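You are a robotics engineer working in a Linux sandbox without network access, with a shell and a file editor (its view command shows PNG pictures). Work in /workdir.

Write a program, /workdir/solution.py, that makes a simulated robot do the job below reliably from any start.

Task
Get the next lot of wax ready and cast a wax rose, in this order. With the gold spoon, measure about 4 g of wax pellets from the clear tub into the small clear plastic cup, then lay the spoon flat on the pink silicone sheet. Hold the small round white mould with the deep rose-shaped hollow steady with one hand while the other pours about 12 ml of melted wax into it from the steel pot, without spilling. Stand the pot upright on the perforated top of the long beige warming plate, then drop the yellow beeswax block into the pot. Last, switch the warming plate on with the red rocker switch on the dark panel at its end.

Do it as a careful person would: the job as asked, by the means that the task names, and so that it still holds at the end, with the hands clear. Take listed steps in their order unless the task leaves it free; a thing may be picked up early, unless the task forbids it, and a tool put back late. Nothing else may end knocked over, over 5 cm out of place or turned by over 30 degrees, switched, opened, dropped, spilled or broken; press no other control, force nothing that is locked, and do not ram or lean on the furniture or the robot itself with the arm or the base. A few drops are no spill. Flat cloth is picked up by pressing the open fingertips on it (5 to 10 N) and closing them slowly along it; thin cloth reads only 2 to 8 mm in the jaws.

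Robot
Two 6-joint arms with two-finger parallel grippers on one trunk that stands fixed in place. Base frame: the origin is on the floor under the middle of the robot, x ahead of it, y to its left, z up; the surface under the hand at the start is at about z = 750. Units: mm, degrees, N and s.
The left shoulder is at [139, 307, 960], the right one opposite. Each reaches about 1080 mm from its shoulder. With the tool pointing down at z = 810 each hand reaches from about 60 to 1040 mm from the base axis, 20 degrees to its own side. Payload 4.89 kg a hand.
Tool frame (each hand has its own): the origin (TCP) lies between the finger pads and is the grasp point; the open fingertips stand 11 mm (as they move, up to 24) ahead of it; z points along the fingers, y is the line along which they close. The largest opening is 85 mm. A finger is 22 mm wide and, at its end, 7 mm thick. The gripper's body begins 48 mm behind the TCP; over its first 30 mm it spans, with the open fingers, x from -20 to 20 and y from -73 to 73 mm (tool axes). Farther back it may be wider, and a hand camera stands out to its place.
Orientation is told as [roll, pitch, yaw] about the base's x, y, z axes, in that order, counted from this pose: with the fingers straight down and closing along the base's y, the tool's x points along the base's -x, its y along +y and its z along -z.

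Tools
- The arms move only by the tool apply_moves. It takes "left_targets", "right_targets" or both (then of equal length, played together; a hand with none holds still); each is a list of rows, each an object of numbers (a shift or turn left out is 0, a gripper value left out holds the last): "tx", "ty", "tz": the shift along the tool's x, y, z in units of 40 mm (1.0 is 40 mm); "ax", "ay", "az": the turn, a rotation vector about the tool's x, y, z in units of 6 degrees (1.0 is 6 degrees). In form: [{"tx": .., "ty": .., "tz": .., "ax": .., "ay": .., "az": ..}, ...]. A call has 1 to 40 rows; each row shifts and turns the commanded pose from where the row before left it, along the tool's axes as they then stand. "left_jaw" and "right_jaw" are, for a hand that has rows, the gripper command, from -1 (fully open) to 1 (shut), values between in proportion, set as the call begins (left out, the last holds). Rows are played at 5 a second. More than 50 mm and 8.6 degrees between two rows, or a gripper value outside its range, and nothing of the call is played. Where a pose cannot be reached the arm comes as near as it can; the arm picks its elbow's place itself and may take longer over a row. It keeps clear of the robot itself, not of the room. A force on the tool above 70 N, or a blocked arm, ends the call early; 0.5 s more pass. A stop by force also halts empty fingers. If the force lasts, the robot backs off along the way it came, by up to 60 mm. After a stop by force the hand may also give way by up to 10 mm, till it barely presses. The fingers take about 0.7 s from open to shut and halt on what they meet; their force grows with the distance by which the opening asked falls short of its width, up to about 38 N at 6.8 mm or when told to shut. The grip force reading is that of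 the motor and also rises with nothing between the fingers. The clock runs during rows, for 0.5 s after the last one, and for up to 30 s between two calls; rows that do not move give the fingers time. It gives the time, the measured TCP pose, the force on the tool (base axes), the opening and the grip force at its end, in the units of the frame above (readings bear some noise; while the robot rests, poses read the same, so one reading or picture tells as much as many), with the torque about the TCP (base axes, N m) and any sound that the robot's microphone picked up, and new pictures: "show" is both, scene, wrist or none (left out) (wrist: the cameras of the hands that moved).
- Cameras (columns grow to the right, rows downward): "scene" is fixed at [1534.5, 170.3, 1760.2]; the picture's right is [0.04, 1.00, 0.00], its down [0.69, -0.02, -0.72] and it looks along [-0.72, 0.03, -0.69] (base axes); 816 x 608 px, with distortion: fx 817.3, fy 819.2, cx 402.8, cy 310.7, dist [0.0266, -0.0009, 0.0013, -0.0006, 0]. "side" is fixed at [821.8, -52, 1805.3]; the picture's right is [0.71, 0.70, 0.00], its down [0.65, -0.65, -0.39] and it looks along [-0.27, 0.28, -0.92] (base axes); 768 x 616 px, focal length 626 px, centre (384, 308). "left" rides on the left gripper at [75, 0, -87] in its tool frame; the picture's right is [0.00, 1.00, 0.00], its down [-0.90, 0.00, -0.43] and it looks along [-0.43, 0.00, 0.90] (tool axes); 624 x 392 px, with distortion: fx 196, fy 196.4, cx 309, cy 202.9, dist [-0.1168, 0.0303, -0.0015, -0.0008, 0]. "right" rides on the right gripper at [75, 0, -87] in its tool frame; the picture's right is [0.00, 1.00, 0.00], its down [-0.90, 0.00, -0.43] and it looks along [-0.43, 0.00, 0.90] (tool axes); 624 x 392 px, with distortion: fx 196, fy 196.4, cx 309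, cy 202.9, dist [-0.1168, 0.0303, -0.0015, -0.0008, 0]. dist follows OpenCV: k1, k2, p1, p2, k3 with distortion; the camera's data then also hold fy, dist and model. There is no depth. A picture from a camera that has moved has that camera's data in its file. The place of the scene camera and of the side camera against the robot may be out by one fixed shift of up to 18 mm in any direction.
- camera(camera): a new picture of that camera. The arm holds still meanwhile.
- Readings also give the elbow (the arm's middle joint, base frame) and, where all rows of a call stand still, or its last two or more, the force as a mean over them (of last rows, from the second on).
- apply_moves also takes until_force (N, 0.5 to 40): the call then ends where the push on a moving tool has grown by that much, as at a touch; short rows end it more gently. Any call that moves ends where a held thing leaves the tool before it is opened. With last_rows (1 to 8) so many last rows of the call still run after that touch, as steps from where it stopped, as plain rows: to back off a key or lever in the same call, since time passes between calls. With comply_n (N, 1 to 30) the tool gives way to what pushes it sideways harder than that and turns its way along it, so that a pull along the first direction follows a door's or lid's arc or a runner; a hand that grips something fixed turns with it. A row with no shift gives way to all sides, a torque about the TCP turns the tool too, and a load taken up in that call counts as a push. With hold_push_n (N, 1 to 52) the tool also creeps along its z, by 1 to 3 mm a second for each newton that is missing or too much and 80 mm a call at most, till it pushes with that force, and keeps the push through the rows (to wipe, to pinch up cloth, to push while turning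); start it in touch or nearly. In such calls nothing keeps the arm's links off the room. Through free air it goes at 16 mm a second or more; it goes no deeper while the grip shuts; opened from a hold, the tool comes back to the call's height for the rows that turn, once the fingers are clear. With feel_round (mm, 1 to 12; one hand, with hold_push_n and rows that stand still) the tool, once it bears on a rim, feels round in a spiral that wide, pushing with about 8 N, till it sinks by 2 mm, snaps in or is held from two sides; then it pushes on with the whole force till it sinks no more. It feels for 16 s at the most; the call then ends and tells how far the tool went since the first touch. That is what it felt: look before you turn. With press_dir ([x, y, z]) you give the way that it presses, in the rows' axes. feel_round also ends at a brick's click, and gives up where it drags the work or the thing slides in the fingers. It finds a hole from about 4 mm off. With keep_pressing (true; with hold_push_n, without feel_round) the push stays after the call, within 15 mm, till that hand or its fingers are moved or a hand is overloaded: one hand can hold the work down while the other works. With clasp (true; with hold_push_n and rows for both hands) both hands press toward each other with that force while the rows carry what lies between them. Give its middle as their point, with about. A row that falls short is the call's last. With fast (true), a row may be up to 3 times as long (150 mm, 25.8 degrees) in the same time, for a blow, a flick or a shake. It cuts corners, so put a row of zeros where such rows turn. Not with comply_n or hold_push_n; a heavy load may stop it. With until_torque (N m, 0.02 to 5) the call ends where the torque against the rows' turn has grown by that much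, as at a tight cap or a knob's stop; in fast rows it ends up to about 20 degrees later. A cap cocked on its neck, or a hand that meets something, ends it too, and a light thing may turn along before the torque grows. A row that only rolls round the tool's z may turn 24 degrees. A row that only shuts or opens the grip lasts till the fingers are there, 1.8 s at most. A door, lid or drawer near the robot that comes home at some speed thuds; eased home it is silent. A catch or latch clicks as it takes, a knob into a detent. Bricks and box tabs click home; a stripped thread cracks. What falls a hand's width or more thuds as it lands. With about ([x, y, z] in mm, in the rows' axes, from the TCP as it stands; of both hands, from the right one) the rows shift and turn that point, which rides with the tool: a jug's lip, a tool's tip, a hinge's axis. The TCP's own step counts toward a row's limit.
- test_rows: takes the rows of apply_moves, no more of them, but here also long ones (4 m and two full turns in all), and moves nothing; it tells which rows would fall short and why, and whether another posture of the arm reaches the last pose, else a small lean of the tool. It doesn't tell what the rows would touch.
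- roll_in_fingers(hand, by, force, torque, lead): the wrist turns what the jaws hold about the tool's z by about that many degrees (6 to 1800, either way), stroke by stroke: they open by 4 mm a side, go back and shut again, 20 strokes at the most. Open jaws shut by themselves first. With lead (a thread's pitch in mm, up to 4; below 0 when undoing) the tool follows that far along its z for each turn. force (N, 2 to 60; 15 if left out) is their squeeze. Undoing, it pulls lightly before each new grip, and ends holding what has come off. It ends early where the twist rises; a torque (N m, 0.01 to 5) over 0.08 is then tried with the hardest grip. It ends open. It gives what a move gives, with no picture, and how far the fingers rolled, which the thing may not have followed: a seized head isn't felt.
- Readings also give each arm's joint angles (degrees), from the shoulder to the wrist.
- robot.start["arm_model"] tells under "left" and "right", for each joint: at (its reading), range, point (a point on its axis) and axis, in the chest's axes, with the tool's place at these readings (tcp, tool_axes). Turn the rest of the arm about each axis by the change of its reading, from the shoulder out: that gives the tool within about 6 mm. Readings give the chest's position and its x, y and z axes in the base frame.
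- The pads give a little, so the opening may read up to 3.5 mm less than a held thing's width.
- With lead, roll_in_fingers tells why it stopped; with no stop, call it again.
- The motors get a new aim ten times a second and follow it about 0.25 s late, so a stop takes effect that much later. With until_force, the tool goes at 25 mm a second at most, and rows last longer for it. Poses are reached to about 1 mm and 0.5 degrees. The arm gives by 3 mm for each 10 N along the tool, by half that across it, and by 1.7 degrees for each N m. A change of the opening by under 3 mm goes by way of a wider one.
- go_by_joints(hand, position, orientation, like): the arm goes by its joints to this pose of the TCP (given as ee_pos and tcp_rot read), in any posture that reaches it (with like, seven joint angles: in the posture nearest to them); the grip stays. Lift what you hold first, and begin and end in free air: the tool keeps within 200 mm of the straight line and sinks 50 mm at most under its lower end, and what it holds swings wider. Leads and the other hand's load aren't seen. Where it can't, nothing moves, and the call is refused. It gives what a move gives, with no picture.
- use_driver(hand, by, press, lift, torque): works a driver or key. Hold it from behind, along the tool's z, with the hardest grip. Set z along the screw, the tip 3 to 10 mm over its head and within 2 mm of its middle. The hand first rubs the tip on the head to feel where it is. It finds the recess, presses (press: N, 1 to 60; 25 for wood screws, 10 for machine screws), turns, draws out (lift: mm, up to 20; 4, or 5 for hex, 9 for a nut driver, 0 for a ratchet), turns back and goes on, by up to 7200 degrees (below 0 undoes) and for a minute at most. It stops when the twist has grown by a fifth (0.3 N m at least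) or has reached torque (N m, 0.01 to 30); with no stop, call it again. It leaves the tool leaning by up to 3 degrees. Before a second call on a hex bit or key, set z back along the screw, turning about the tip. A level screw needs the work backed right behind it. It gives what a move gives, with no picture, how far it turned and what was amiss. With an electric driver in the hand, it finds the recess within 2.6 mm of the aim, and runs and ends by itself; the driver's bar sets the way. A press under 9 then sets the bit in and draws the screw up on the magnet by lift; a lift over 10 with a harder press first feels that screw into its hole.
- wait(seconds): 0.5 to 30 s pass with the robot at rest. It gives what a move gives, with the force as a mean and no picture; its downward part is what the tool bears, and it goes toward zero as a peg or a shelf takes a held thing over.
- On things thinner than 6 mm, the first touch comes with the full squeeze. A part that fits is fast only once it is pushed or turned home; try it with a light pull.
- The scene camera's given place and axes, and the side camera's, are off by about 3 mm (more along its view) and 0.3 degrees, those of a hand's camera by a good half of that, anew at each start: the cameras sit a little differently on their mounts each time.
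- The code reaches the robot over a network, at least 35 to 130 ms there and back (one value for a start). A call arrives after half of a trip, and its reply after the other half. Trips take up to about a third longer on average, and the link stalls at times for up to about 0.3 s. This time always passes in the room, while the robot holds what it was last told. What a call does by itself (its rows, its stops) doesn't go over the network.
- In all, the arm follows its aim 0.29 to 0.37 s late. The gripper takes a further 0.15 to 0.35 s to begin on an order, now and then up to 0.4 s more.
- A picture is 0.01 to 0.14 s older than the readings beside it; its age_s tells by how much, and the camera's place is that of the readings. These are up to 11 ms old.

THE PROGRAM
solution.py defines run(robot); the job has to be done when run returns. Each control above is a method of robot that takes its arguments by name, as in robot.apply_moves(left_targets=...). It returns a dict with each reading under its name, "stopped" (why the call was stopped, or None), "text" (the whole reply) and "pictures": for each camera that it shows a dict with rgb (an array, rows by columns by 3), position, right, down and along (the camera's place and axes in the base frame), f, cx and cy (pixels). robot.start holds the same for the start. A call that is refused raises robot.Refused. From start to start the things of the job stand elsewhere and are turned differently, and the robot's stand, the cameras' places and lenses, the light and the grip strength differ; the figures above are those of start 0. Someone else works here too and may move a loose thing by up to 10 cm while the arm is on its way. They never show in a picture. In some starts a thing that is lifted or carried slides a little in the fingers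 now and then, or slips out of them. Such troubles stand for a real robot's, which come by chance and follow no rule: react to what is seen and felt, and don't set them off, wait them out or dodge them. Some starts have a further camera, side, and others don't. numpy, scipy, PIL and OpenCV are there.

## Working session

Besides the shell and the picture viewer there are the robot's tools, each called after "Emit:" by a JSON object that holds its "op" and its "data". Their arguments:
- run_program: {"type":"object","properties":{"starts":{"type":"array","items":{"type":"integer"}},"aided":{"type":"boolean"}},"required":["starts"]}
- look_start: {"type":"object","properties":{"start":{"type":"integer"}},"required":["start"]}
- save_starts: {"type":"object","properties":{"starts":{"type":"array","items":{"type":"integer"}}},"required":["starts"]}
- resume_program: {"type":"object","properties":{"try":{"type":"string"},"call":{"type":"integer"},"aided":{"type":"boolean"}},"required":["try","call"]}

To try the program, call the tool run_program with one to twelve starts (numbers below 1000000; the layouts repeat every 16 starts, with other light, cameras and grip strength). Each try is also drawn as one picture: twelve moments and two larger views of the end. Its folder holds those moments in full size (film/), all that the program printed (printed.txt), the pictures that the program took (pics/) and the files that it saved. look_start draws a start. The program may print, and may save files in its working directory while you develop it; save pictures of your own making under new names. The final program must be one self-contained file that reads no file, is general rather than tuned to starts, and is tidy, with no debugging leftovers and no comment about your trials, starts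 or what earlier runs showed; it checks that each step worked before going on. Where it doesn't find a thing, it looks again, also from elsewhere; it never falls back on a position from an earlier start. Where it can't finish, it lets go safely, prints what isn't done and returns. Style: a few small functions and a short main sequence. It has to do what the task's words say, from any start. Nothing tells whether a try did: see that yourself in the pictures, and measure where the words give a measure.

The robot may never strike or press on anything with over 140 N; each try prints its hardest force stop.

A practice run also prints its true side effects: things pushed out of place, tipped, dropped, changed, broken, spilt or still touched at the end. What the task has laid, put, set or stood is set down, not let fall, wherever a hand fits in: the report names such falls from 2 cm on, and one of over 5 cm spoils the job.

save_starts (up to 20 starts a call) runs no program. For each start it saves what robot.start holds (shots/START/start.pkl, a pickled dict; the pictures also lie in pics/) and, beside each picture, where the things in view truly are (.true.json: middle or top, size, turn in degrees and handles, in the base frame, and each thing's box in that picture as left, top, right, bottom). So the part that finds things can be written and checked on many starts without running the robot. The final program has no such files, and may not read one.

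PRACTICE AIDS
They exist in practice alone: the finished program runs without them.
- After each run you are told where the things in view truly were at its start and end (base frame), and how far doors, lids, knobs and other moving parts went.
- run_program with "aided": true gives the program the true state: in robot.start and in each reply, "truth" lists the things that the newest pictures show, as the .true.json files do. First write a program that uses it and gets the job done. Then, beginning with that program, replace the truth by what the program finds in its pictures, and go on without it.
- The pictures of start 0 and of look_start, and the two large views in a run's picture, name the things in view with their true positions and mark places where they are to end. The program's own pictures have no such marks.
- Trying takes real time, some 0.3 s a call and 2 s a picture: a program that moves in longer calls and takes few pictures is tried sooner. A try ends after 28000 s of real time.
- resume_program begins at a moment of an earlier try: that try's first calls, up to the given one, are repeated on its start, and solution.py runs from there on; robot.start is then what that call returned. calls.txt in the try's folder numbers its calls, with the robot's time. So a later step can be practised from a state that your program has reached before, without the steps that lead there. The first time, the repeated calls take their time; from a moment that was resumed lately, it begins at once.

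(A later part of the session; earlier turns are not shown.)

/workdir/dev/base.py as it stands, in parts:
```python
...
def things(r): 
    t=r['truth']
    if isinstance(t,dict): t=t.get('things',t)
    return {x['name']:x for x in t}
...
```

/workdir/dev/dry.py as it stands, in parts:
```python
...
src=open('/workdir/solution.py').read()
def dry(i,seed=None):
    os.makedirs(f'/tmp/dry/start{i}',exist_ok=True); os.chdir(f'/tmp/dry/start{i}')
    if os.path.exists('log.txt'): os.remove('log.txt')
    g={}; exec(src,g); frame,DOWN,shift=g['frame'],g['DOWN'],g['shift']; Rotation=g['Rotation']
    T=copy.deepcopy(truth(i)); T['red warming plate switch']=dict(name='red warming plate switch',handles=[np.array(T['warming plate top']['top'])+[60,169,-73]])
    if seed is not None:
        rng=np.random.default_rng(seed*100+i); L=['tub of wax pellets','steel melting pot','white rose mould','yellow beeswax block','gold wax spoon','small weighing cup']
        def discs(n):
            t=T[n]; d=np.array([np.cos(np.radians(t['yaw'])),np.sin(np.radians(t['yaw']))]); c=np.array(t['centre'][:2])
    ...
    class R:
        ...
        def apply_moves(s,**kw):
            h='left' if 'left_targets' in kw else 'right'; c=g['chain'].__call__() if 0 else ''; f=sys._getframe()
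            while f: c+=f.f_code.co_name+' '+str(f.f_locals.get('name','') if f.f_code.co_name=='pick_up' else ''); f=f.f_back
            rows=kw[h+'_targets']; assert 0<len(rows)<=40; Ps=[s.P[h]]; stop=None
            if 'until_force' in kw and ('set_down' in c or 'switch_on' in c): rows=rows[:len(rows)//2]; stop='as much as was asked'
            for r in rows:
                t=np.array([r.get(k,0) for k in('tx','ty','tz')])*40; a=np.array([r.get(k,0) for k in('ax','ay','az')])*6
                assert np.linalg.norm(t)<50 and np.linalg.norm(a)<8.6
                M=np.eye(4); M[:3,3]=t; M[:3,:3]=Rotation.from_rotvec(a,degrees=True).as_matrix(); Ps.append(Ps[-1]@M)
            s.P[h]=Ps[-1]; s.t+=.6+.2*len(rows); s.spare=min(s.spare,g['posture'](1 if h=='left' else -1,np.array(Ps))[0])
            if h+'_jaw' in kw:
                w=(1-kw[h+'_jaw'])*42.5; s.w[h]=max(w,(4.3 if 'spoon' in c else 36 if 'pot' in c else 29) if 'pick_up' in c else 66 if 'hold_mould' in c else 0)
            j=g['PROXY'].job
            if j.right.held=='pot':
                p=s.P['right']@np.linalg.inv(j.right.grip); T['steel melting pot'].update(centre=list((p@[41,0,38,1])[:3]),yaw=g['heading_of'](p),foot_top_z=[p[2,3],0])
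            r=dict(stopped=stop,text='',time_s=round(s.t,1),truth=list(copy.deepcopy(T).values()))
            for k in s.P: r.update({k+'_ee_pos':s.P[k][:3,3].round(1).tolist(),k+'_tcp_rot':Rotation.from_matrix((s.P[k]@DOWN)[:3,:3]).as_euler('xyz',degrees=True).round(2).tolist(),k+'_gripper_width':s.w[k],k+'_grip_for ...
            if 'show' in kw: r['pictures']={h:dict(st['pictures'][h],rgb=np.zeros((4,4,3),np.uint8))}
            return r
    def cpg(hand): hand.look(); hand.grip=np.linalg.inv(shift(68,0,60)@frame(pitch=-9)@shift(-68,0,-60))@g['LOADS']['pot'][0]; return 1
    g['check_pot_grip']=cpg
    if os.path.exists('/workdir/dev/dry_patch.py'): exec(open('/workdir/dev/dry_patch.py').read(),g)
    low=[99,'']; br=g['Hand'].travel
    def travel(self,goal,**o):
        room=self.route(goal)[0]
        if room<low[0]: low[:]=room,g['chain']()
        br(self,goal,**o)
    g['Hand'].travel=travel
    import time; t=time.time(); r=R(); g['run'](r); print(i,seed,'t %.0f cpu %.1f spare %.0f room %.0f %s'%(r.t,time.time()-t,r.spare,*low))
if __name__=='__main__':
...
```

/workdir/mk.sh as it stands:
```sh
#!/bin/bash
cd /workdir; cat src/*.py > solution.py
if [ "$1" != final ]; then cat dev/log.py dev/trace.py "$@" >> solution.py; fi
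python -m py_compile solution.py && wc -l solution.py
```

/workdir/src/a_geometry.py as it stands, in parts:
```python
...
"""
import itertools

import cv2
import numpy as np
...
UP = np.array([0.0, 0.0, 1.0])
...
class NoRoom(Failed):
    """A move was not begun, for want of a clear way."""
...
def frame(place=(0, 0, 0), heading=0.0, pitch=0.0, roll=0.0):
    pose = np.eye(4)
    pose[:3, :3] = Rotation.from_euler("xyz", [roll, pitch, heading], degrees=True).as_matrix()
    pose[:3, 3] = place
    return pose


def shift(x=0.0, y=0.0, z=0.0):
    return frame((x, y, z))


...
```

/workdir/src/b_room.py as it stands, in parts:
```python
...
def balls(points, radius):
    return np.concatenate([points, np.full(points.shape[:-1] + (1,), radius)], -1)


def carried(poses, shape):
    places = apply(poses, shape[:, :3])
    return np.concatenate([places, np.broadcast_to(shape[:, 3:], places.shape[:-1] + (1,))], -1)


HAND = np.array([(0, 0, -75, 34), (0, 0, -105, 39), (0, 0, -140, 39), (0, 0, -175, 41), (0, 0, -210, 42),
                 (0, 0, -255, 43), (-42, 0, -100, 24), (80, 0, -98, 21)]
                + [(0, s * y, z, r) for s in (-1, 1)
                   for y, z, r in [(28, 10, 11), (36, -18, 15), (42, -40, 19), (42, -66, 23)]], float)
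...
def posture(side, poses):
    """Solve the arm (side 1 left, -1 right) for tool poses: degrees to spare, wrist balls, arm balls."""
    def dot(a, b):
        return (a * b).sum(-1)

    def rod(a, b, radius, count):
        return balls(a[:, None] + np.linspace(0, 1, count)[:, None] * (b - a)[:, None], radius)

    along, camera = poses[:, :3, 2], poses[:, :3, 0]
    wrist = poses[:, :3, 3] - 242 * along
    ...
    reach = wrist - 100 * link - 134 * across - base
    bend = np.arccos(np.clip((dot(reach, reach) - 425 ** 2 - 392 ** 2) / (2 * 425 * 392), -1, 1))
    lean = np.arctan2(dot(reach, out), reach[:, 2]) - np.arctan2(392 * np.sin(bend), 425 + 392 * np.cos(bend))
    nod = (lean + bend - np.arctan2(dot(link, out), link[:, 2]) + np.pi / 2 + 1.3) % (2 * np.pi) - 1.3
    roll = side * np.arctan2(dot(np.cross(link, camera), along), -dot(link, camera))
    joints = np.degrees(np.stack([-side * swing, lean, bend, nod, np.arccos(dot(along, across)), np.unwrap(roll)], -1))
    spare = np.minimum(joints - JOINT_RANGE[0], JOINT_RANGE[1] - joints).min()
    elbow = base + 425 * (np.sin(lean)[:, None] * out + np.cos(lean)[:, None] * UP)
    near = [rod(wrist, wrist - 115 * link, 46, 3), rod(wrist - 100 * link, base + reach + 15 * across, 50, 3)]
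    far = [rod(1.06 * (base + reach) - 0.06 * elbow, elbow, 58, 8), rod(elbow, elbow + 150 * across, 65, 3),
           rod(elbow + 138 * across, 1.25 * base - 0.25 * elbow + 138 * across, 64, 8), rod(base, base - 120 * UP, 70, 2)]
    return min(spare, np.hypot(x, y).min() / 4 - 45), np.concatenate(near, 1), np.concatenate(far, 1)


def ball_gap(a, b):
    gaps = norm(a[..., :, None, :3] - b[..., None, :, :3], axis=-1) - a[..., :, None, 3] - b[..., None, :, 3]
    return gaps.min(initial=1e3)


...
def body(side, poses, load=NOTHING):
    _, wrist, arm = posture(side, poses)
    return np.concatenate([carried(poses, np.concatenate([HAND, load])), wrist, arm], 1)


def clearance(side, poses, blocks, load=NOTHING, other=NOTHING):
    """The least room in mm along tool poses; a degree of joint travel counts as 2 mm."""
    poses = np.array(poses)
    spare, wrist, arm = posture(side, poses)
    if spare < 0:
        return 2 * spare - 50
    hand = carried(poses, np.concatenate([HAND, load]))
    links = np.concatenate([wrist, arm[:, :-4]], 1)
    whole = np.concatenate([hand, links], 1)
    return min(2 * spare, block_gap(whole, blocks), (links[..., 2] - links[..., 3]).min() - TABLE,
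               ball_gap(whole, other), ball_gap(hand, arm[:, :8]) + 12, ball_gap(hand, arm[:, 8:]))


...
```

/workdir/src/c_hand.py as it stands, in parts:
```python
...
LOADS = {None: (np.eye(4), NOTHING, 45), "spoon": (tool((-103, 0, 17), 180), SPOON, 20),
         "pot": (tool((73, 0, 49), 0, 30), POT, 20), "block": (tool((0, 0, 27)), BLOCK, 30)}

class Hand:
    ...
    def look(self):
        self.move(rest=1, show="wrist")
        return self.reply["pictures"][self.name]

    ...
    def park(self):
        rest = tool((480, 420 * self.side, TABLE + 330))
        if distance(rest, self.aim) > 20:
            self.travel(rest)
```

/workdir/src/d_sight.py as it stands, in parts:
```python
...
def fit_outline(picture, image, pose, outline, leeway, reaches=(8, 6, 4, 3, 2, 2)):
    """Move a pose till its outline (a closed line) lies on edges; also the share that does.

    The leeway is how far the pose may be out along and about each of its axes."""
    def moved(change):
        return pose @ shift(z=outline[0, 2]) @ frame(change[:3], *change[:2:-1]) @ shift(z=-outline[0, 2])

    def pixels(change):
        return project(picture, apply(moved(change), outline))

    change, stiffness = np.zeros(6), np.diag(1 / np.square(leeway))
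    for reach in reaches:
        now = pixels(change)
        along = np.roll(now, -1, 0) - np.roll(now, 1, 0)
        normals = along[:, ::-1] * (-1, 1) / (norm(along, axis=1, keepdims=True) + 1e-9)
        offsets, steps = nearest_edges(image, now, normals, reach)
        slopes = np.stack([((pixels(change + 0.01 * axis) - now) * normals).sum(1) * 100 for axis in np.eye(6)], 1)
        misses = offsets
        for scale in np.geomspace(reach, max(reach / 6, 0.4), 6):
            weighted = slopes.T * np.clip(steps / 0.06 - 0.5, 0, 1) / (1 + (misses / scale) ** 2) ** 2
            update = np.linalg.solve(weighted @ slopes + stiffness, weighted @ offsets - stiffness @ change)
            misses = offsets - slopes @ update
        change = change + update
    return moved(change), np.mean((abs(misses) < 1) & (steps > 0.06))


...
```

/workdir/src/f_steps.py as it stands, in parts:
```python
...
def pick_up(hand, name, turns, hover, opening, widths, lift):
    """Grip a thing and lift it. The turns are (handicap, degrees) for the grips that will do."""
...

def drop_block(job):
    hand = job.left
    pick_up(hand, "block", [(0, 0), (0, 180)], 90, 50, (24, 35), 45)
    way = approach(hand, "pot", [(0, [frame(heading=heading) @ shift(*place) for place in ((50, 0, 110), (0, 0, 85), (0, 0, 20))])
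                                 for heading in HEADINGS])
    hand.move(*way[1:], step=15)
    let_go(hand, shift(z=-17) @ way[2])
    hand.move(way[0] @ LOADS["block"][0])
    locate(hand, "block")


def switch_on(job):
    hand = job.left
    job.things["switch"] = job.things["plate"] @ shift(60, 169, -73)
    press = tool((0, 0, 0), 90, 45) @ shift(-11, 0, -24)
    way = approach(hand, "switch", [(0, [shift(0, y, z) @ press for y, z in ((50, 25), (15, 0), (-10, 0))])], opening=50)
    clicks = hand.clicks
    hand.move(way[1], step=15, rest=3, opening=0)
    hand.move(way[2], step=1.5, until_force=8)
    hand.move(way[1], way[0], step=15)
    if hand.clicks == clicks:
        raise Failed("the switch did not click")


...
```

```bash
cd /workdir && python - <<'EOF'
p='src/b_room.py'; s=open(p).read()
s=s.replace('''degrees to spare, wrist balls, arm balls."""''','''degrees to spare, and the balls of its four parts."""''')
a=s.index('    near = [rod(wrist'); b=s.index('def ball_gap')
s=s[:a]+'''    shoulder = base + 138 * across
    parts = [[rod(wrist, wrist - 115 * link, 46, 3), rod(wrist - 100 * link, base + reach + 15 * across, 50, 3)],
             [rod(1.06 * (base + reach) - 0.06 * elbow, elbow, 58, 8)],
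             [rod(elbow, elbow + 150 * across, 65, 3), rod(elbow + 138 * across, shoulder, 64, 7)],
             [rod(shoulder, shoulder - 30 * UP, 95, 2), rod(base, base - 120 * UP, 75, 2)]]
    return min(spare, np.hypot(x, y).min() / 4 - 45), [np.concatenate(part, 1) for part in parts]


'''+s[b:]
s=s.replace('''    _, wrist, arm = posture(side, poses)
    return np.concatenate([carried(poses, np.concatenate([HAND, load])), wrist, arm], 1)''','''    return np.concatenate([carried(poses, np.concatenate([HAND, load])), *posture(side, poses)[1]], 1)''')
s=s.replace('''    spare, wrist, arm = posture(side, poses)
''','''    spare, (wrist, forearm, upper_arm, shoulder) = posture(side, poses)
''').replace("np.concatenate([wrist, arm[:, :-4]], 1)","np.concatenate([wrist, forearm, upper_arm], 1)")
s=s.replace('''               ball_gap(whole, other), ball_gap(hand, arm[:, :8]) + 12, ball_gap(hand, arm[:, 8:]))''','''               ball_gap(whole, other), ball_gap(hand, forearm) + 12, ball_gap(hand, upper_arm), ball_gap(hand, shoulder),
               ball_gap(wrist, upper_arm) - 18)''')
open(p,'w').write(s)
p='src/d_sight.py'; s=open(p).read()
s=s.replace("    return moved(change), np.mean((abs(misses) < 1) & (steps > 0.06))","    return moved(change), np.sum((abs(misses) < 1) & (steps > 0.06)) / max(np.count_nonzero(steps), len(steps) / 2)")
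s=s.replace("also the share that does.","also the share in view that does.")
open(p,'w').write(s)
p='src/f_steps.py'; s=open(p).read()
s=s.replace('''def drop_block(job):
    hand = job.left
    pick_up(hand, "block", [(0, 0), (0, 180)], 90, 50, (24, 35), 45)
''','''def take_block(job):
    """Pick the block up with whichever hand has room for it; gives that hand."""
    for hand in sorted((job.left, job.right), key=lambda hand: not hand.held):
        with suppress(NoRoom):
            pick_up(hand, "block", [(0, 0), (0, 180)], 90, 50, (24, 35), 45)
            return hand
    raise NoRoom("neither hand has room at the block")


def drop_block(job):
    hand = take_block(job)
''').replace('''def switch_on(job):
    hand = job.left
''','''def switch_on(job):
    hand = job.left
    job.right.park()
''')
open(p,'w').write(s)
p='src/a_geometry.py'; s=open(p).read()
s=s.replace("import itertools\n","import itertools\nfrom contextlib import suppress\n")
open(p,'w').write(s)
p='dev/dry.py'; s=open(p).read()
a=s.index('    def cpg('); b=s.index("    if os.path.exists('/workdir/dev/dry_patch.py')")
s=s[:a]+'''    def tpose(name):
        P=g['true_pose'](name,T[g['NAMES'][name]]); return P
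    g['find']=lambda name,pics,things: tpose(name)
    g['find_close']=lambda name,pic,things: things[name] if name in things else tpose(name)
    def sag(hand): hand.look(); hand.grip=np.linalg.inv(shift(68,0,60)@frame(pitch=-DROOP)@shift(-68,0,-60))@g['LOADS']['pot'][0]; return 0
    g['pot_sag']=sag; cnt=[0,0]
    def spoonful(hand):
        hand.look(); f=sys._getframe(1); n=f.f_code.co_name; cnt[0]+=n=='tip_into_cup'
        return min(1.2,4.1-g['PROXY'].job.grams) if n=='scoop' or n=='tip_into_cup' and cnt[0]%2 else 0
    def wax(hand): hand.look(); cnt[1]+=1; return 4.*(cnt[1]-1)
    g['spoonful']=spoonful; g['wax_cast']=wax
    pc=g['plan_casting']; plan=[]
    def plan_casting(l,r):
        x=pc(l,r); m=l.things['mould']; B=g['obstacles'](l.things,('mould',)); tools=g['pour_path'](m,x[0],x[1],58)@r.grip; load=g['carried'](np.linalg.inv(r.grip),g['POT'])
        plan[:]=[*x,round(g['clearance'](-1,tools,B,load)),round(g['clearance'](1,g['hold_path'](m,x[2]),B,other=g['body'](-1,tools).reshape(-1,4)))]; return x
    g['plan_casting']=plan_casting
'''+s[b:]
s=s.replace("room %.0f %s'%(r.t,time.time()-t,r.spare,*low))","room %.0f %s'%(r.t,time.time()-t,r.spare,low[0],low[1][14:40]),plan)")
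s=s.replace("def dry(","DROOP=float(os.environ.get('DROOP',4))\ndef dry(")
s=s.replace("if 'until_force' in kw and ('set_down' in c or 'switch_on' in c)","if kw.get('until_force') in (2.5,8)")
open(p,'w').write(s)
EOF
./mk.sh; (time python dev/dry.py) 2>&1 | cut -c1-150; sed -i 's/"pot": (tool((73, 0, 49), 0, 30), POT, 20)/"pot": (tool((90, 0, 41), 0, -5), POT, 20)/' src/c_hand.py; ./mk.sh; python dev/dry.py 2>&1 | cut -c1-150
```

```text
1076 solution.py
switch_on: the switch did not click
switch_on: the switch did not click
switch_on: the switch did not click
switch_on: the switch did not click
switch_on: the switch did not click
Not done: switch the plate on
0 None t 412 cpu 4.3 spare 9 room 30 survey [20, 1, 80, 50, 27]
switch_on: the switch did not click
switch_on: the switch did not click
switch_on: the switch did not click
switch_on: the switch did not click
switch_on: the switch did not click
Not done: switch the plate on
1 None t 424 cpu 7.4 spare 11 room 30 survey [110, -1, 65, 16, 9]
drop_block: the right hand has no room to work
drop_block: the right hand has no room to work
drop_block: the right hand has no room to work
drop_block: the right hand has no room to work
drop_block: the right hand has no room to work
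put_aside: the right hand has no room to work
Not done: drop the block into the pot; switch the plate on
2 None t 349 cpu 11.3 spare -20 room 29 drop_block/take_block/pick [70, 1, 85, 22, 11]
switch_on: the switch did not click
switch_on: the switch did not click
switch_on: the switch did not click
switch_on: the switch did not click
switch_on: the switch did not click
Not done: switch the plate on
3 None t 424 cpu 4.2 spare 16 room 30 survey [60, 1, 60, 64, 25]
switch_on: the switch did not click
switch_on: the switch did not click
switch_on: the switch did not click
switch_on: the switch did not click
switch_on: the switch did not click
Not done: switch the plate on
4 None t 435 cpu 5.9 spare 16 room 30 drop_block/approach [60, 1, 60, 63, 25]
switch_on: the switch did not click
switch_on: the switch did not click
switch_on: the switch did not click
switch_on: the switch did not click
switch_on: the switch did not click
Not done: switch the plate on
5 None t 401 cpu 4.7 spare 16 room 30 survey [80, 1, 65, 60, 7]
switch_on: the switch did not click
switch_on: the switch did not click
switch_on: the switch did not click
switch_on: the switch did not click
switch_on: the switch did not click
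Not done: switch the plate on
6 None t 441 cpu 8.6 spare 14 room 21 cast_rose/hold_mould [60, 1, 60, 25, 21]
switch_on: the switch did not click
switch_on: the switch did not click
switch_on: the switch did not click
switch_on: the switch did not click
switch_on: the switch did not click
Not done: switch the plate on
7 None t 439 cpu 8.3 spare 16 room 21 cast_rose/hold_mould [60, 1, 60, 59, 25]
switch_on: the switch did not click
switch_on: the switch did not click
switch_on: the switch did not click
switch_on: the switch did not click
switch_on: the switch did not click
Not done: switch the plate on
8 None t 428 cpu 10.9 spare 8 room 17 switch_on/approach [40, 1, 55, 64, 32]
switch_on: the switch did not click
switch_on: the switch did not click
switch_on: the switch did not click
switch_on: the switch did not click
switch_on: the switch did not click
Not done: switch the plate on
9 None t 421 cpu 9.9 spare 9 room 17 switch_on/approach [60, 1, 60, 49, 25]
switch_on: the switch did not click
switch_on: the switch did not click
switch_on: the switch did not click
switch_on: the switch did not click
switch_on: the switch did not click
Not done: switch the plate on
10 None t 409 cpu 9.8 spare 16 room 20 cast_rose/hold_mould [40, 1, 55, 34, 32]
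switch_on: the switch did not click
switch_on: the switch did not click
switch_on: the switch did not click
switch_on: the switch did not click
switch_on: the switch did not click
Not done: switch the plate on
11 None t 414 cpu 10.3 spare 16 room 20 cast_rose/hold_mould [50, 1, 50, 64, 25]
switch_on: the switch did not click
switch_on: the switch did not click
switch_on: the switch did not click
switch_on: the switch did not click
switch_on: the switch did not click
Not done: switch the plate on
12 None t 405 cpu 5.4 spare 16 room 30 survey [40, 1, 55, 65, 32]
switch_on: the switch did not click
switch_on: the switch did not click
switch_on: the switch did not click
switch_on: the switch did not click
switch_on: the switch did not click
Not done: switch the plate on
13 None t 428 cpu 5.1 spare 14 room 30 survey [30, 1, 45, 51, 35]
switch_on: the switch did not click
switch_on: the switch did not click
switch_on: the switch did not click
switch_on: the switch did not click
switch_on: the switch did not click
Not done: switch the plate on
14 None t 444 cpu 10.0 spare 8 room 17 switch_on/approach [80, -1, 80, 8, 5]
switch_on: the switch did not click
switch_on: the switch did not click
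switch_on: the switch did not click
switch_on: the switch did not click
switch_on: the switch did not click
Not done: switch the plate on
15 None t 397 cpu 5.5 spare 16 room 30 survey [30, 1, 45, 58, 35]

real	2m3.335s
user	1m10.882s
sys	0m0.982s
1076 solution.py
stand_pot: the right hand has no room to work
stand_pot: the right hand has no room to work
stand_pot: the right hand has no room to work
stand_pot: the right hand has no room to work
stand_pot: the right hand has no room to work
Not done: stand the pot on the plate; drop the block into the pot; switch the plate on
0 None t 331 cpu 4.1 spare 9 room 30 survey [20, 1, 80, 54, 12]
stand_pot: the right hand has no room to work
stand_pot: the right hand has no room to work
stand_pot: the right hand has no room to work
stand_pot: the right hand has no room to work
stand_pot: the right hand has no room to work
Not done: stand the pot on the plate; drop the block into the pot; switch the plate on
1 None t 334 cpu 5.8 spare 11 room 30 survey [0, 1, 60, 64, 9]
drop_block: the right hand has no room to work
drop_block: the right hand has no room to work
drop_block: the right hand has no room to work
drop_block: the right hand has no room to work
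drop_block: the right hand has no room to work
put_aside: the right hand has no room to work
Not done: drop the block into the pot; switch the plate on
2 None t 352 cpu 17.2 spare -20 room 4 cast_rose/hold_mould [260, -1, 200, 9, 9]
stand_pot: the right hand has no room to work
stand_pot: the right hand has no room to work
stand_pot: the right hand has no room to work
stand_pot: the right hand has no room to work
stand_pot: the right hand has no room to work
Not done: stand the pot on the plate; drop the block into the pot; switch the plate on
3 None t 333 cpu 3.6 spare 10 room 30 survey [130, -1, 70, 20, 12]
stand_pot: the right hand has no room to work
stand_pot: the right hand has no room to work
stand_pot: the right hand has no room to work
stand_pot: the right hand has no room to work
stand_pot: the right hand has no room to work
Not done: stand the pot on the plate; drop the block into the pot; switch the plate on
4 None t 346 cpu 5.8 spare 7 room 30 survey [120, -1, 60, 12, 12]
stand_pot: the right hand has no room to work
stand_pot: the right hand has no room to work
stand_pot: the right hand has no room to work
stand_pot: the right hand has no room to work
stand_pot: the right hand has no room to work
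Not done: stand the pot on the plate; drop the block into the pot; switch the plate on
5 None t 323 cpu 8.0 spare 8 room 21 cast_rose/hold_mould [310, 1, 370, 2, 12]
stand_pot: the right hand has no room to work
stand_pot: the right hand has no room to work
stand_pot: the right hand has no room to work
stand_pot: the right hand has no room to work
stand_pot: the right hand has no room to work
Not done: stand the pot on the plate; drop the block into the pot; switch the plate on
6 None t 356 cpu 5.0 spare 14 room 28 cast_rose/hold_mould [0, 1, 60, 62, 12]
stand_pot: the right hand has no room to work
stand_pot: the right hand has no room to work
stand_pot: the right hand has no room to work
stand_pot: the right hand has no room to work
stand_pot: the right hand has no room to work
Not done: stand the pot on the plate; drop the block into the pot; switch the plate on
7 None t 354 cpu 7.8 spare 7 room 30 survey [130, -1, 70, 14, 12]
stand_pot: the right hand has no room to work
stand_pot: the right hand has no room to work
stand_pot: the right hand has no room to work
stand_pot: the right hand has no room to work
stand_pot: the right hand has no room to work
Not done: stand the pot on the plate; drop the block into the pot; switch the plate on
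8 None t 337 cpu 7.1 spare 15 room 30 survey [130, -1, 70, 36, 12]
stand_pot: the right hand has no room to work
stand_pot: the right hand has no room to work
stand_pot: the right hand has no room to work
stand_pot: the right hand has no room to work
stand_pot: the right hand has no room to work
Not done: stand the pot on the plate; drop the block into the pot; switch the plate on
9 None t 342 cpu 6.6 spare 6 room 30 survey [120, -1, 60, 8, 12]
switch_on: the switch did not click
switch_on: the switch did not click
switch_on: the switch did not click
switch_on: the switch did not click
switch_on: the switch did not click
Not done: switch the plate on
10 None t 412 cpu 7.3 spare 6 room 12 drop_block/take_block/pick [120, -1, 60, 7, 12]
stand_pot: the right hand has no room to work
stand_pot: the right hand has no room to work
stand_pot: the right hand has no room to work
stand_pot: the right hand has no room to work
stand_pot: the right hand has no room to work
Not done: stand the pot on the plate; drop the block into the pot; switch the plate on
11 None t 331 cpu 7.6 spare 16 room 28 cast_rose/hold_mould [320, 1, 380, 36, 12]
stand_pot: the right hand has no room to work
stand_pot: the right hand has no room to work
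stand_pot: the right hand has no room to work
stand_pot: the right hand has no room to work
stand_pot: the right hand has no room to work
Not done: stand the pot on the plate; drop the block into the pot; switch the plate on
12 None t 319 cpu 4.1 spare 10 room 30 survey [130, -1, 70, 21, 12]
stand_pot: the right hand has no room to work
stand_pot: the right hand has no room to work
stand_pot: the right hand has no room to work
stand_pot: the right hand has no room to work
stand_pot: the right hand has no room to work
Not done: stand the pot on the plate; drop the block into the pot; switch the plate on
13 None t 333 cpu 5.0 spare 14 room 30 cast_rose/hold_mould [0, 1, 60, 31, 12]
stand_pot: the right hand has no room to work
stand_pot: the right hand has no room to work
stand_pot: the right hand has no room to work
stand_pot: the right hand has no room to work
stand_pot: the right hand has no room to work
Not done: stand the pot on the plate; drop the block into the pot; switch the plate on
14 None t 343 cpu 4.1 spare 15 room 30 measure_pellets/scoop/appr [20, 1, 80, 19, 5]
stand_pot: the right hand has no room to work
stand_pot: the right hand has no room to work
stand_pot: the right hand has no room to work
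stand_pot: the right hand has no room to work
stand_pot: the right hand has no room to work
Not done: stand the pot on the plate; drop the block into the pot; switch the plate on
15 None t 308 cpu 4.9 spare 16 room 30 survey [0, 1, 60, 33, 12]
```

```bash
cd /workdir; wc -l src/*.py; cat mk.sh; cat src/a_geometry.py src/b_room.py
```

```text
   85 src/a_geometry.py
  133 src/b_room.py
  100 src/c_hand.py
   94 src/d_sight.py
  205 src/e_find.py
  384 src/f_steps.py
 1001 total
#!/bin/bash
cd /workdir; cat src/*.py > solution.py
if [ "$1" != final ]; then cat dev/log.py dev/trace.py "$@" >> solution.py; fi
python -m py_compile solution.py && wc -l solution.py
"""Measure wax pellets, cast a wax rose and put the pot on the warming plate.

Lengths are in mm, angles in degrees, poses are 4 x 4 matrices in the robot's base frame.
"""
import itertools
from contextlib import suppress

import cv2
import numpy as np
from numpy.linalg import inv, norm
from scipy.spatial.transform import Rotation

TABLE = 750.0
UP = np.array([0.0, 0.0, 1.0])
DOWN = np.diag([-1.0, 1.0, -1.0, 1.0])


class Failed(Exception):
    """A step did not work."""


class NoRoom(Failed):
    """A move was not begun, for want of a clear way."""


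# ---------------------------------------------------------------- geometry

def frame(place=(0, 0, 0), heading=0.0, pitch=0.0, roll=0.0):
    pose = np.eye(4)
    pose[:3, :3] = Rotation.from_euler("xyz", [roll, pitch, heading], degrees=True).as_matrix()
    pose[:3, 3] = place
    return pose


def shift(x=0.0, y=0.0, z=0.0):
    return frame((x, y, z))


def tool(place, heading=0.0, lean=0.0):
    """A tool pose, fingers down, with the wrist leaning towards the heading."""
    return frame(place, heading, lean) @ DOWN


def above(pose, height):
    """The place at a height over the table that lies straight above or below a pose."""
    return np.array([pose[0, 3], pose[1, 3], TABLE + height])


def heading_of(pose):
    return np.degrees(np.arctan2(pose[1, 1], pose[0, 1])) - 90


def swing_between(a, b):
    return (heading_of(b) - heading_of(a) + 180) % 360 - 180


def level(pose, height):
    """A pose set level at a height over the table."""
    return frame(above(pose, height), heading_of(pose))


def apply(pose, points):
    return points @ np.swapaxes(pose[..., :3, :3], -1, -2) + pose[..., None, :3, 3]


def turn_between(a, b):
    return Rotation.from_matrix(a[:3, :3].T @ b[:3, :3]).as_rotvec(degrees=True)


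def blend(a, b, share):
    pose = a.copy()
    pose[:3, :3] = a[:3, :3] @ Rotation.from_rotvec(share * turn_between(a, b), degrees=True).as_matrix()
    pose[:3, 3] += share * (b[:3, 3] - a[:3, 3])
    return pose


def distance(a, b):
    return norm(a[:3, 3] - b[:3, 3])


def ring(radius, z, count=90):
    angle = np.linspace(0, 2 * np.pi, count, endpoint=False)
    return np.stack([radius * np.cos(angle), radius * np.sin(angle), z + 0 * angle], -1)


# ---------------------------------------------------------------- reach and clearance
# Arms, hands and loads are covered by balls (x, y, z, radius).

def balls(points, radius):
    return np.concatenate([points, np.full(points.shape[:-1] + (1,), radius)], -1)


def carried(poses, shape):
    places = apply(poses, shape[:, :3])
    return np.concatenate([places, np.broadcast_to(shape[:, 3:], places.shape[:-1] + (1,))], -1)


HAND = np.array([(0, 0, -75, 34), (0, 0, -105, 39), (0, 0, -140, 39), (0, 0, -175, 41), (0, 0, -210, 42),
                 (0, 0, -255, 43), (-42, 0, -100, 24), (80, 0, -98, 21)]
                + [(0, s * y, z, r) for s in (-1, 1)
                   for y, z, r in [(28, 10, 11), (36, -18, 15), (42, -40, 19), (42, -66, 23)]], float)
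POT = np.concatenate([balls(ring(61, 57, 20), 8), balls(ring(48, 32, 12), 10), balls(ring(38, 12, 12), 12),
                      [(-100, 0, 52, 20), (130, 0, 68, 14), (155, 0, 70, 14), (180, 0, 72, 14)]])
SPOON = np.array([(0, 0, 3, 12), (-40, 0, 0, 5), (-70, 0, 0, 5), (-130, 0, 0, 8)], float)
BLOCK = np.array([(-10, 0, 12, 17), (10, 0, 12, 17)], float)
NOTHING = np.zeros((0, 4))
JOINT_RANGE = np.array([(-170, -95, 20, -66, 12, -175), (170, 112, 164, 273, 168, 175)])


def posture(side, poses):
    """Solve the arm (side 1 left, -1 right) for tool poses: degrees to spare, and the balls of its four parts."""
    def dot(a, b):
        return (a * b).sum(-1)

    def rod(a, b, radius, count):
        return balls(a[:, None] + np.linspace(0, 1, count)[:, None] * (b - a)[:, None], radius)

    along, camera = poses[:, :3, 2], poses[:, :3, 0]
    wrist = poses[:, :3, 3] - 242 * along
    base = np.broadcast_to([60, 420 * side, 960], wrist.shape)
    x, y, _ = (wrist - base).T
    swing = np.arctan2(y, x) + side * np.arcsin(np.minimum(134 / np.hypot(x, y), 1))
    out = np.stack([np.cos(swing), np.sin(swing), 0 * swing], -1)
    across = side * np.cross(out, UP)
    link = side * np.cross(across, along)
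    link /= norm(link, axis=-1, keepdims=True) + 1e-9
    reach = wrist - 100 * link - 134 * across - base
    bend = np.arccos(np.clip((dot(reach, reach) - 425 ** 2 - 392 ** 2) / (2 * 425 * 392), -1, 1))
    lean = np.arctan2(dot(reach, out), reach[:, 2]) - np.arctan2(392 * np.sin(bend), 425 + 392 * np.cos(bend))
    nod = (lean + bend - np.arctan2(dot(link, out), link[:, 2]) + np.pi / 2 + 1.3) % (2 * np.pi) - 1.3
    roll = side * np.arctan2(dot(np.cross(link, camera), along), -dot(link, camera))
    joints = np.degrees(np.stack([-side * swing, lean, bend, nod, np.arccos(dot(along, across)), np.unwrap(roll)], -1))
    spare = np.minimum(joints - JOINT_RANGE[0], JOINT_RANGE[1] - joints).min()
    elbow = base + 425 * (np.sin(lean)[:, None] * out + np.cos(lean)[:, None] * UP)
    shoulder = base + 138 * across
    parts = [[rod(wrist, wrist - 115 * link, 46, 3), rod(wrist - 100 * link, base + reach + 15 * across, 50, 3)],
             [rod(1.06 * (base + reach) - 0.06 * elbow, elbow, 58, 8)],
             [rod(elbow, elbow + 150 * across, 65, 3), rod(elbow + 138 * across, shoulder, 64, 7)],
             [rod(shoulder, shoulder - 30 * UP, 95, 2), rod(base, base - 120 * UP, 75, 2)]]
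    return min(spare, np.hypot(x, y).min() / 4 - 45), [np.concatenate(part, 1) for part in parts]


def ball_gap(a, b):
    gaps = norm(a[..., :, None, :3] - b[..., None, :, :3], axis=-1) - a[..., :, None, 3] - b[..., None, :, 3]
    return gaps.min(initial=1e3)


def block_gap(shape, blocks):
    """Gap between balls and upright rounded blocks (x, y, half x, half y, rounding, top)."""
    shape = shape.reshape(-1, 1, 4)
    aside = np.maximum(norm(np.maximum(abs(shape[..., :2] - blocks[:, :2]) - blocks[:, 2:4], 0), axis=-1) - blocks[:, 4], 0)
    return (np.hypot(aside, np.maximum(shape[..., 2] - blocks[:, 5], 0)) - shape[..., 3]).min()


def obstacles(things, without=()):
    """The robot's stand, the things seen, and the cluttered bench beside and behind the warming plate."""
    blocks = [(50, 0, 125, 545, 0, 800), (-20, 0, 0, 0, 30, 2000)]
    for name, pose in things.items():
        for x, y, half_x, half_y, rounding, top in BULK.get(name, ()) if name not in without else ():
            blocks.append((*(pose @ (x, y, 0, 1))[:2], half_x, half_y, rounding, pose[2, 3] + top))
    return np.array(blocks, float)


BULK = {"tub": [(0, 0, 0, 0, 53, 70)], "cup": [(0, 0, 0, 0, 27, 45)], "mould": [(0, 0, 0, 0, 35, 36)],
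        "block": [(0, 0, 0, 0, 27, 16)],
        "pot": [(0, 0, 0, 0, 72, 62), (-95, 0, 0, 0, 22, 62), (115, 0, 0, 0, 25, 72), (170, 0, 0, 0, 25, 76)],
        "plate": [(0, 0, 50, 94, 0, 0), (11, 16, 82, 146, 0, -44), (250, -400, 290, 300, 0, -60),
                  (100, -870, 120, 120, 0, 20), (420, 200, 160, 170, 0, 200), (215, 420, 0, 0, 65, 100),
                  (40, 520, 0, 0, 90, -30), (-36, 374, 0, 0, 55, -84)]}


def body(side, poses, load=NOTHING):
    return np.concatenate([carried(poses, np.concatenate([HAND, load])), *posture(side, poses)[1]], 1)


def clearance(side, poses, blocks, load=NOTHING, other=NOTHING):
    """The least room in mm along tool poses; a degree of joint travel counts as 2 mm."""
    poses = np.array(poses)
    spare, (wrist, forearm, upper_arm, shoulder) = posture(side, poses)
    if spare < 0:
        return 2 * spare - 50
    hand = carried(poses, np.concatenate([HAND, load]))
    links = np.concatenate([wrist, forearm, upper_arm], 1)
    whole = np.concatenate([hand, links], 1)
    return min(2 * spare, block_gap(whole, blocks), (links[..., 2] - links[..., 3]).min() - TABLE,
               ball_gap(whole, other), ball_gap(hand, forearm) + 12, ball_gap(hand, upper_arm), ball_gap(hand, shoulder),
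               ball_gap(wrist, upper_arm) - 18)


def route_poses(start, goal, turn, heights, bulge):
    """Straight up, across between two heights while turning about the vertical, and straight down."""
    end = frame(heading=-turn) @ goal
    way = [start]
    for share in np.linspace(0, 1, 3 + int(abs(turn) / 15 + distance(start, goal) / 40)):
        pose = frame(heading=share * turn) @ blend(start, end, share)
        place = start[:2, 3] + share * (goal[:2, 3] - start[:2, 3]) + np.sin(np.pi * share) * np.array(bulge)
        pose[:3, 3] = (*place, np.interp(share, (0, 1), heights))
        way.append(pose)
    return np.array(way + [goal])


def best_route(side, start, goal, blocks, grip, load, other):
    """The roomiest low and short way for a load (grip: the tool in the load's frame), as (room, poses)."""
    swing = swing_between(start, goal)
    ends = np.array([start[2, 3], goal[2, 3]])
    routes = [((abs(extra) + norm(bulge) + abs(heights - ends).sum()) / 40 + rise / 12, swing + extra, heights + rise, bulge)
              for extra in (0, np.copysign(360, -swing)) for heights in (ends, np.full(2, ends.max()))
              for rise in (0, 30, 70, 130, 220) for bulge in ((0, 0), (120, 0), (-120, 0), (0, 150), (0, -150))]
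    best_merit, best = -np.inf, (-100, None)
    for detour, *route in sorted(routes, key=lambda route: route[0]):
        if 30 - detour <= best_merit:
            break
        way = route_poses(start, goal, *route)
        if posture(side, way @ grip)[0] > -3:
            room = min(clearance(side, way[1:-1] @ grip, blocks, carried(inv(grip), load), other), 30)
            if room - detour + 100 * min(room - 5, 0) > best_merit:
                best_merit, best = room - detour + 100 * min(room - 5, 0), (room, way[1:])
    return best
```

```bash
cd /workdir; cat src/c_hand.py src/d_sight.py
```

```text
# ---------------------------------------------------------------- the hands

# For each thing that is carried: the tool's pose in the thing's frame, its balls, and the longest row in mm.
LOADS = {None: (np.eye(4), NOTHING, 45), "spoon": (tool((-103, 0, 17), 180), SPOON, 20),
         "pot": (tool((90, 0, 41), 0, -5), POT, 20), "block": (tool((0, 0, 27)), BLOCK, 30)}


class Hand:
    """An arm with its gripper and camera. While it holds a thing, poses are those of that thing."""

    def __init__(self, robot, name, side, things):
        self.robot, self.name, self.side, self.things = robot, name, side, things
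        self.other, self.reply, self.clicks = None, robot.start, 0
        self.aim = self.tool()
        self.carry(None)

    def carry(self, name):
        self.held, self.held_width = name, self.width()
        self.grip, self.load, self.stride = LOADS[name]
        self.things.pop(name, None)

    def width(self):
        return self.reply[self.name + "_gripper_width"]

    def tool(self):
        roll, pitch, yaw = self.reply[self.name + "_tcp_rot"]
        return frame(self.reply[self.name + "_ee_pos"], yaw, pitch, roll) @ DOWN

    def pose(self):
        return self.aim @ inv(self.grip)

    def body(self):
        return body(self.side, self.aim[None], carried(inv(self.grip), self.load))[0]

    def rows(self, way, step, turn):
        stages = [self.pose()]
        for pose in way:
            start, angle = stages[-1], norm(turn_between(stages[-1], pose))
            sweep = distance(start, pose) + np.radians(angle) * norm(self.grip[:3, 3])
            count = int(max(distance(start, pose) / step, angle / turn, sweep / 48)) + 1
            stages += [blend(start, pose, (k + 1) / count) for k in range(count)]
        tools = [stage @ self.grip for stage in stages]
        return [dict(zip(("tx", "ty", "tz", "ax", "ay", "az"),
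                         map(float, [*(inv(a) @ b)[:3, 3] / 40, *turn_between(a, b) / 6]))) for a, b in zip(tools, tools[1:])]

    def move(self, *way, step=None, turn=8, rest=0, opening=None, **options):
        """Pass through poses and rest for some rows. True if the touch asked for with until_force ended the move."""
        rows = self.rows(way, step or self.stride, turn) + [{"tx": 0.0}] * rest
        if opening is not None:
            options[self.name + "_jaw"] = 1 - 2 * opening / 85
        for first in range(0, len(rows), 40):
            self.reply = self.robot.apply_moves(**{self.name + "_targets": rows[first:first + 40]}, **options)
            self.clicks += "click" in self.reply["text"]
            stopped = self.reply["stopped"]
            if stopped:
                break
        goal, reached = way[-1] @ self.grip if way else self.aim, self.tool()
        astray = distance(goal, reached) > 8 or norm(turn_between(goal, reached)) > 4
        self.aim = reached if stopped or astray else blend(goal, reached, 0.2 if way else 0)
        if self.held and (self.width() < self.held_width / 2 or "left the tool" in (stopped or "")):
            name, self.things[self.held] = self.held, level(self.pose(), 0)
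            self.carry(None)
            raise Failed(f"the {name} slipped out of the {self.name} hand")
        touched = "until_force" in options and "asked" in (stopped or "")
        if (stopped or astray) and not touched:
            raise Failed(f"the {self.name} hand did not get there ({stopped or 'out of reach'})")
        return touched

    def look(self):
        self.move(rest=1, show="wrist")
        return self.reply["pictures"][self.name]

    def room(self, way, without=()):
        return clearance(self.side, np.array(way) @ self.grip, obstacles(self.things, without),
                         carried(inv(self.grip), self.load), self.other.body())

    def route(self, goal):
        return best_route(self.side, self.pose(), goal, obstacles(self.things), self.grip, self.load, self.other.body())

    def travel(self, goal, **options):
        room, way = self.route(goal)
        if room < 0:
            raise NoRoom(f"the {self.name} hand has no clear way")
        self.move(*way, **options)

    def choose(self, ways, without=()):
        """The best of some (handicap, poses) ways: roomy, easy to get to and with little turning."""
        def merit(handicap, way):
            return min(self.room(way, without), 30) - handicap - abs(swing_between(self.pose(), way[0])) / 30

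        for _, way in sorted(ways, key=lambda way: -merit(*way))[:12]:
            if self.room(way, without) >= 0 and self.route(way[0])[0] >= 0:
                return np.array(way)
        raise NoRoom(f"the {self.name} hand has no room to work")

    def park(self):
        rest = tool((480, 420 * self.side, TABLE + 330))
        if distance(rest, self.aim) > 20:
            self.travel(rest)

# ---------------------------------------------------------------- pictures

def project(picture, points):
    """Pixels of points; those behind the camera fall far outside the picture."""
    axes = np.array([picture["right"], picture["down"], picture["along"]])
    x, y, depth = np.moveaxis((points - picture["position"]) @ axes.T, -1, 0)
    x, y = x / np.maximum(depth, 1), y / np.maximum(depth, 1)
    k1, k2, p1, p2, k3 = picture.get("dist", np.zeros(5))
    r = x * x + y * y
    gain = 1 + r * (k1 + r * (k2 + r * k3))
    u = picture["cx"] + picture["f"] * (x * gain + 2 * p1 * x * y + p2 * (r + 2 * x * x))
    v = picture["cy"] + picture.get("fy", picture["f"]) * (y * gain + p1 * (r + 2 * y * y) + 2 * p2 * x * y)
    return np.where(((depth > 1) & (r < 6))[..., None], np.stack([u, v], -1), -1e4)


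def sample(image, pixels):
    pixels = pixels.astype(np.float32)
    return cv2.remap(image, pixels[..., 0], pixels[..., 1], cv2.INTER_LINEAR, borderValue=(np.nan,) * 4)


def blur(image, sigma):
    return cv2.GaussianBlur(image, (0, 0), sigma)


def ramp(value, low, high):
    return np.clip((value - low) / (high - low), 0, 1)


def colours(picture, sigma):
    return np.log(blur(picture["rgb"].astype(np.float32), sigma) + 12)


def brightness(picture):
    return np.log(blur(picture["rgb"].astype(np.float32).mean(2), 0.7) + 12)


def nearest_edges(image, pixels, normals, reach):
    """Along each normal, the offset and the height of a step in brightness, the outermost clear one first."""
    offsets = np.arange(-reach - 1, reach + 1.01, 0.25)
    values = sample(image, pixels[:, None] + offsets[:, None] * normals[:, None])
    steps, offsets = np.nan_to_num(abs(values[:, 8:] - values[:, :-8])), offsets[4:-4]
    peaks = (steps >= np.roll(steps, 1, 1)) & (steps >= np.roll(steps, -1, 1))
    best = (peaks * np.minimum(steps, 0.1) * (1 + 0.3 * offsets / reach - 0.2 * (offsets / reach) ** 2)).argmax(1)
    return offsets[best], steps[np.arange(len(best)), best]


def fit_outline(picture, image, pose, outline, leeway, reaches=(8, 6, 4, 3, 2, 2)):
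    """Move a pose till its outline (a closed line) lies on edges; also the share in view that does.

    The leeway is how far the pose may be out along and about each of its axes."""
    def moved(change):
        return pose @ shift(z=outline[0, 2]) @ frame(change[:3], *change[:2:-1]) @ shift(z=-outline[0, 2])

    def pixels(change):
        return project(picture, apply(moved(change), outline))

    change, stiffness = np.zeros(6), np.diag(1 / np.square(leeway))
    for reach in reaches:
        now = pixels(change)
        along = np.roll(now, -1, 0) - np.roll(now, 1, 0)
        normals = along[:, ::-1] * (-1, 1) / (norm(along, axis=1, keepdims=True) + 1e-9)
        offsets, steps = nearest_edges(image, now, normals, reach)
        slopes = np.stack([((pixels(change + 0.01 * axis) - now) * normals).sum(1) * 100 for axis in np.eye(6)], 1)
        misses = offsets
        for scale in np.geomspace(reach, max(reach / 6, 0.4), 6):
            weighted = slopes.T * np.clip(steps / 0.06 - 0.5, 0, 1) / (1 + (misses / scale) ** 2) ** 2
            update = np.linalg.solve(weighted @ slopes + stiffness, weighted @ offsets - stiffness @ change)
            misses = offsets - slopes @ update
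        change = change + update
    return moved(change), np.sum((abs(misses) < 1) & (steps > 0.06)) / max(np.count_nonzero(steps), len(steps) / 2)


def best_fit(picture, image, starts, outline, leeway):
    return max((fit_outline(picture, image, start, outline, leeway) for start in starts), key=lambda fit: fit[1])


def pot_outline():
    """The outer edge of the pot's rim, with a spout on either side of the handle."""
    off_handle = 90 - abs(np.arange(0, 360, 2) % 180 - 90)
    radius, z = (np.interp(off_handle, (0, 72, 78, 82, 86, 90), values) for values in
                 ((67.1, 67.4, 68.6, 70.6, 72.9, 73.7), (61.8, 61.6, 61.6, 60.7, 59.8, 59.8)))
    return ring(radius, z, 180)


def spoon_outline():
    angle = np.linspace(0, 2.95, 50)
    x, y = np.r_[15.5 * np.cos(angle), np.linspace(-17, -70, 18)], np.r_[10.5 * np.sin(angle), np.full(18, 1.7)]
    return np.stack([np.r_[x, x[:0:-1]], np.r_[y, -y[:0:-1]], np.zeros(2 * len(x) - 1)], -1)


def hollow_outline():
    """The five petals of the mould's mouth."""
    return ring(22.1 + 4.3 * abs(np.cos(np.radians(7.5 * np.arange(120)))), 36, 120)
```

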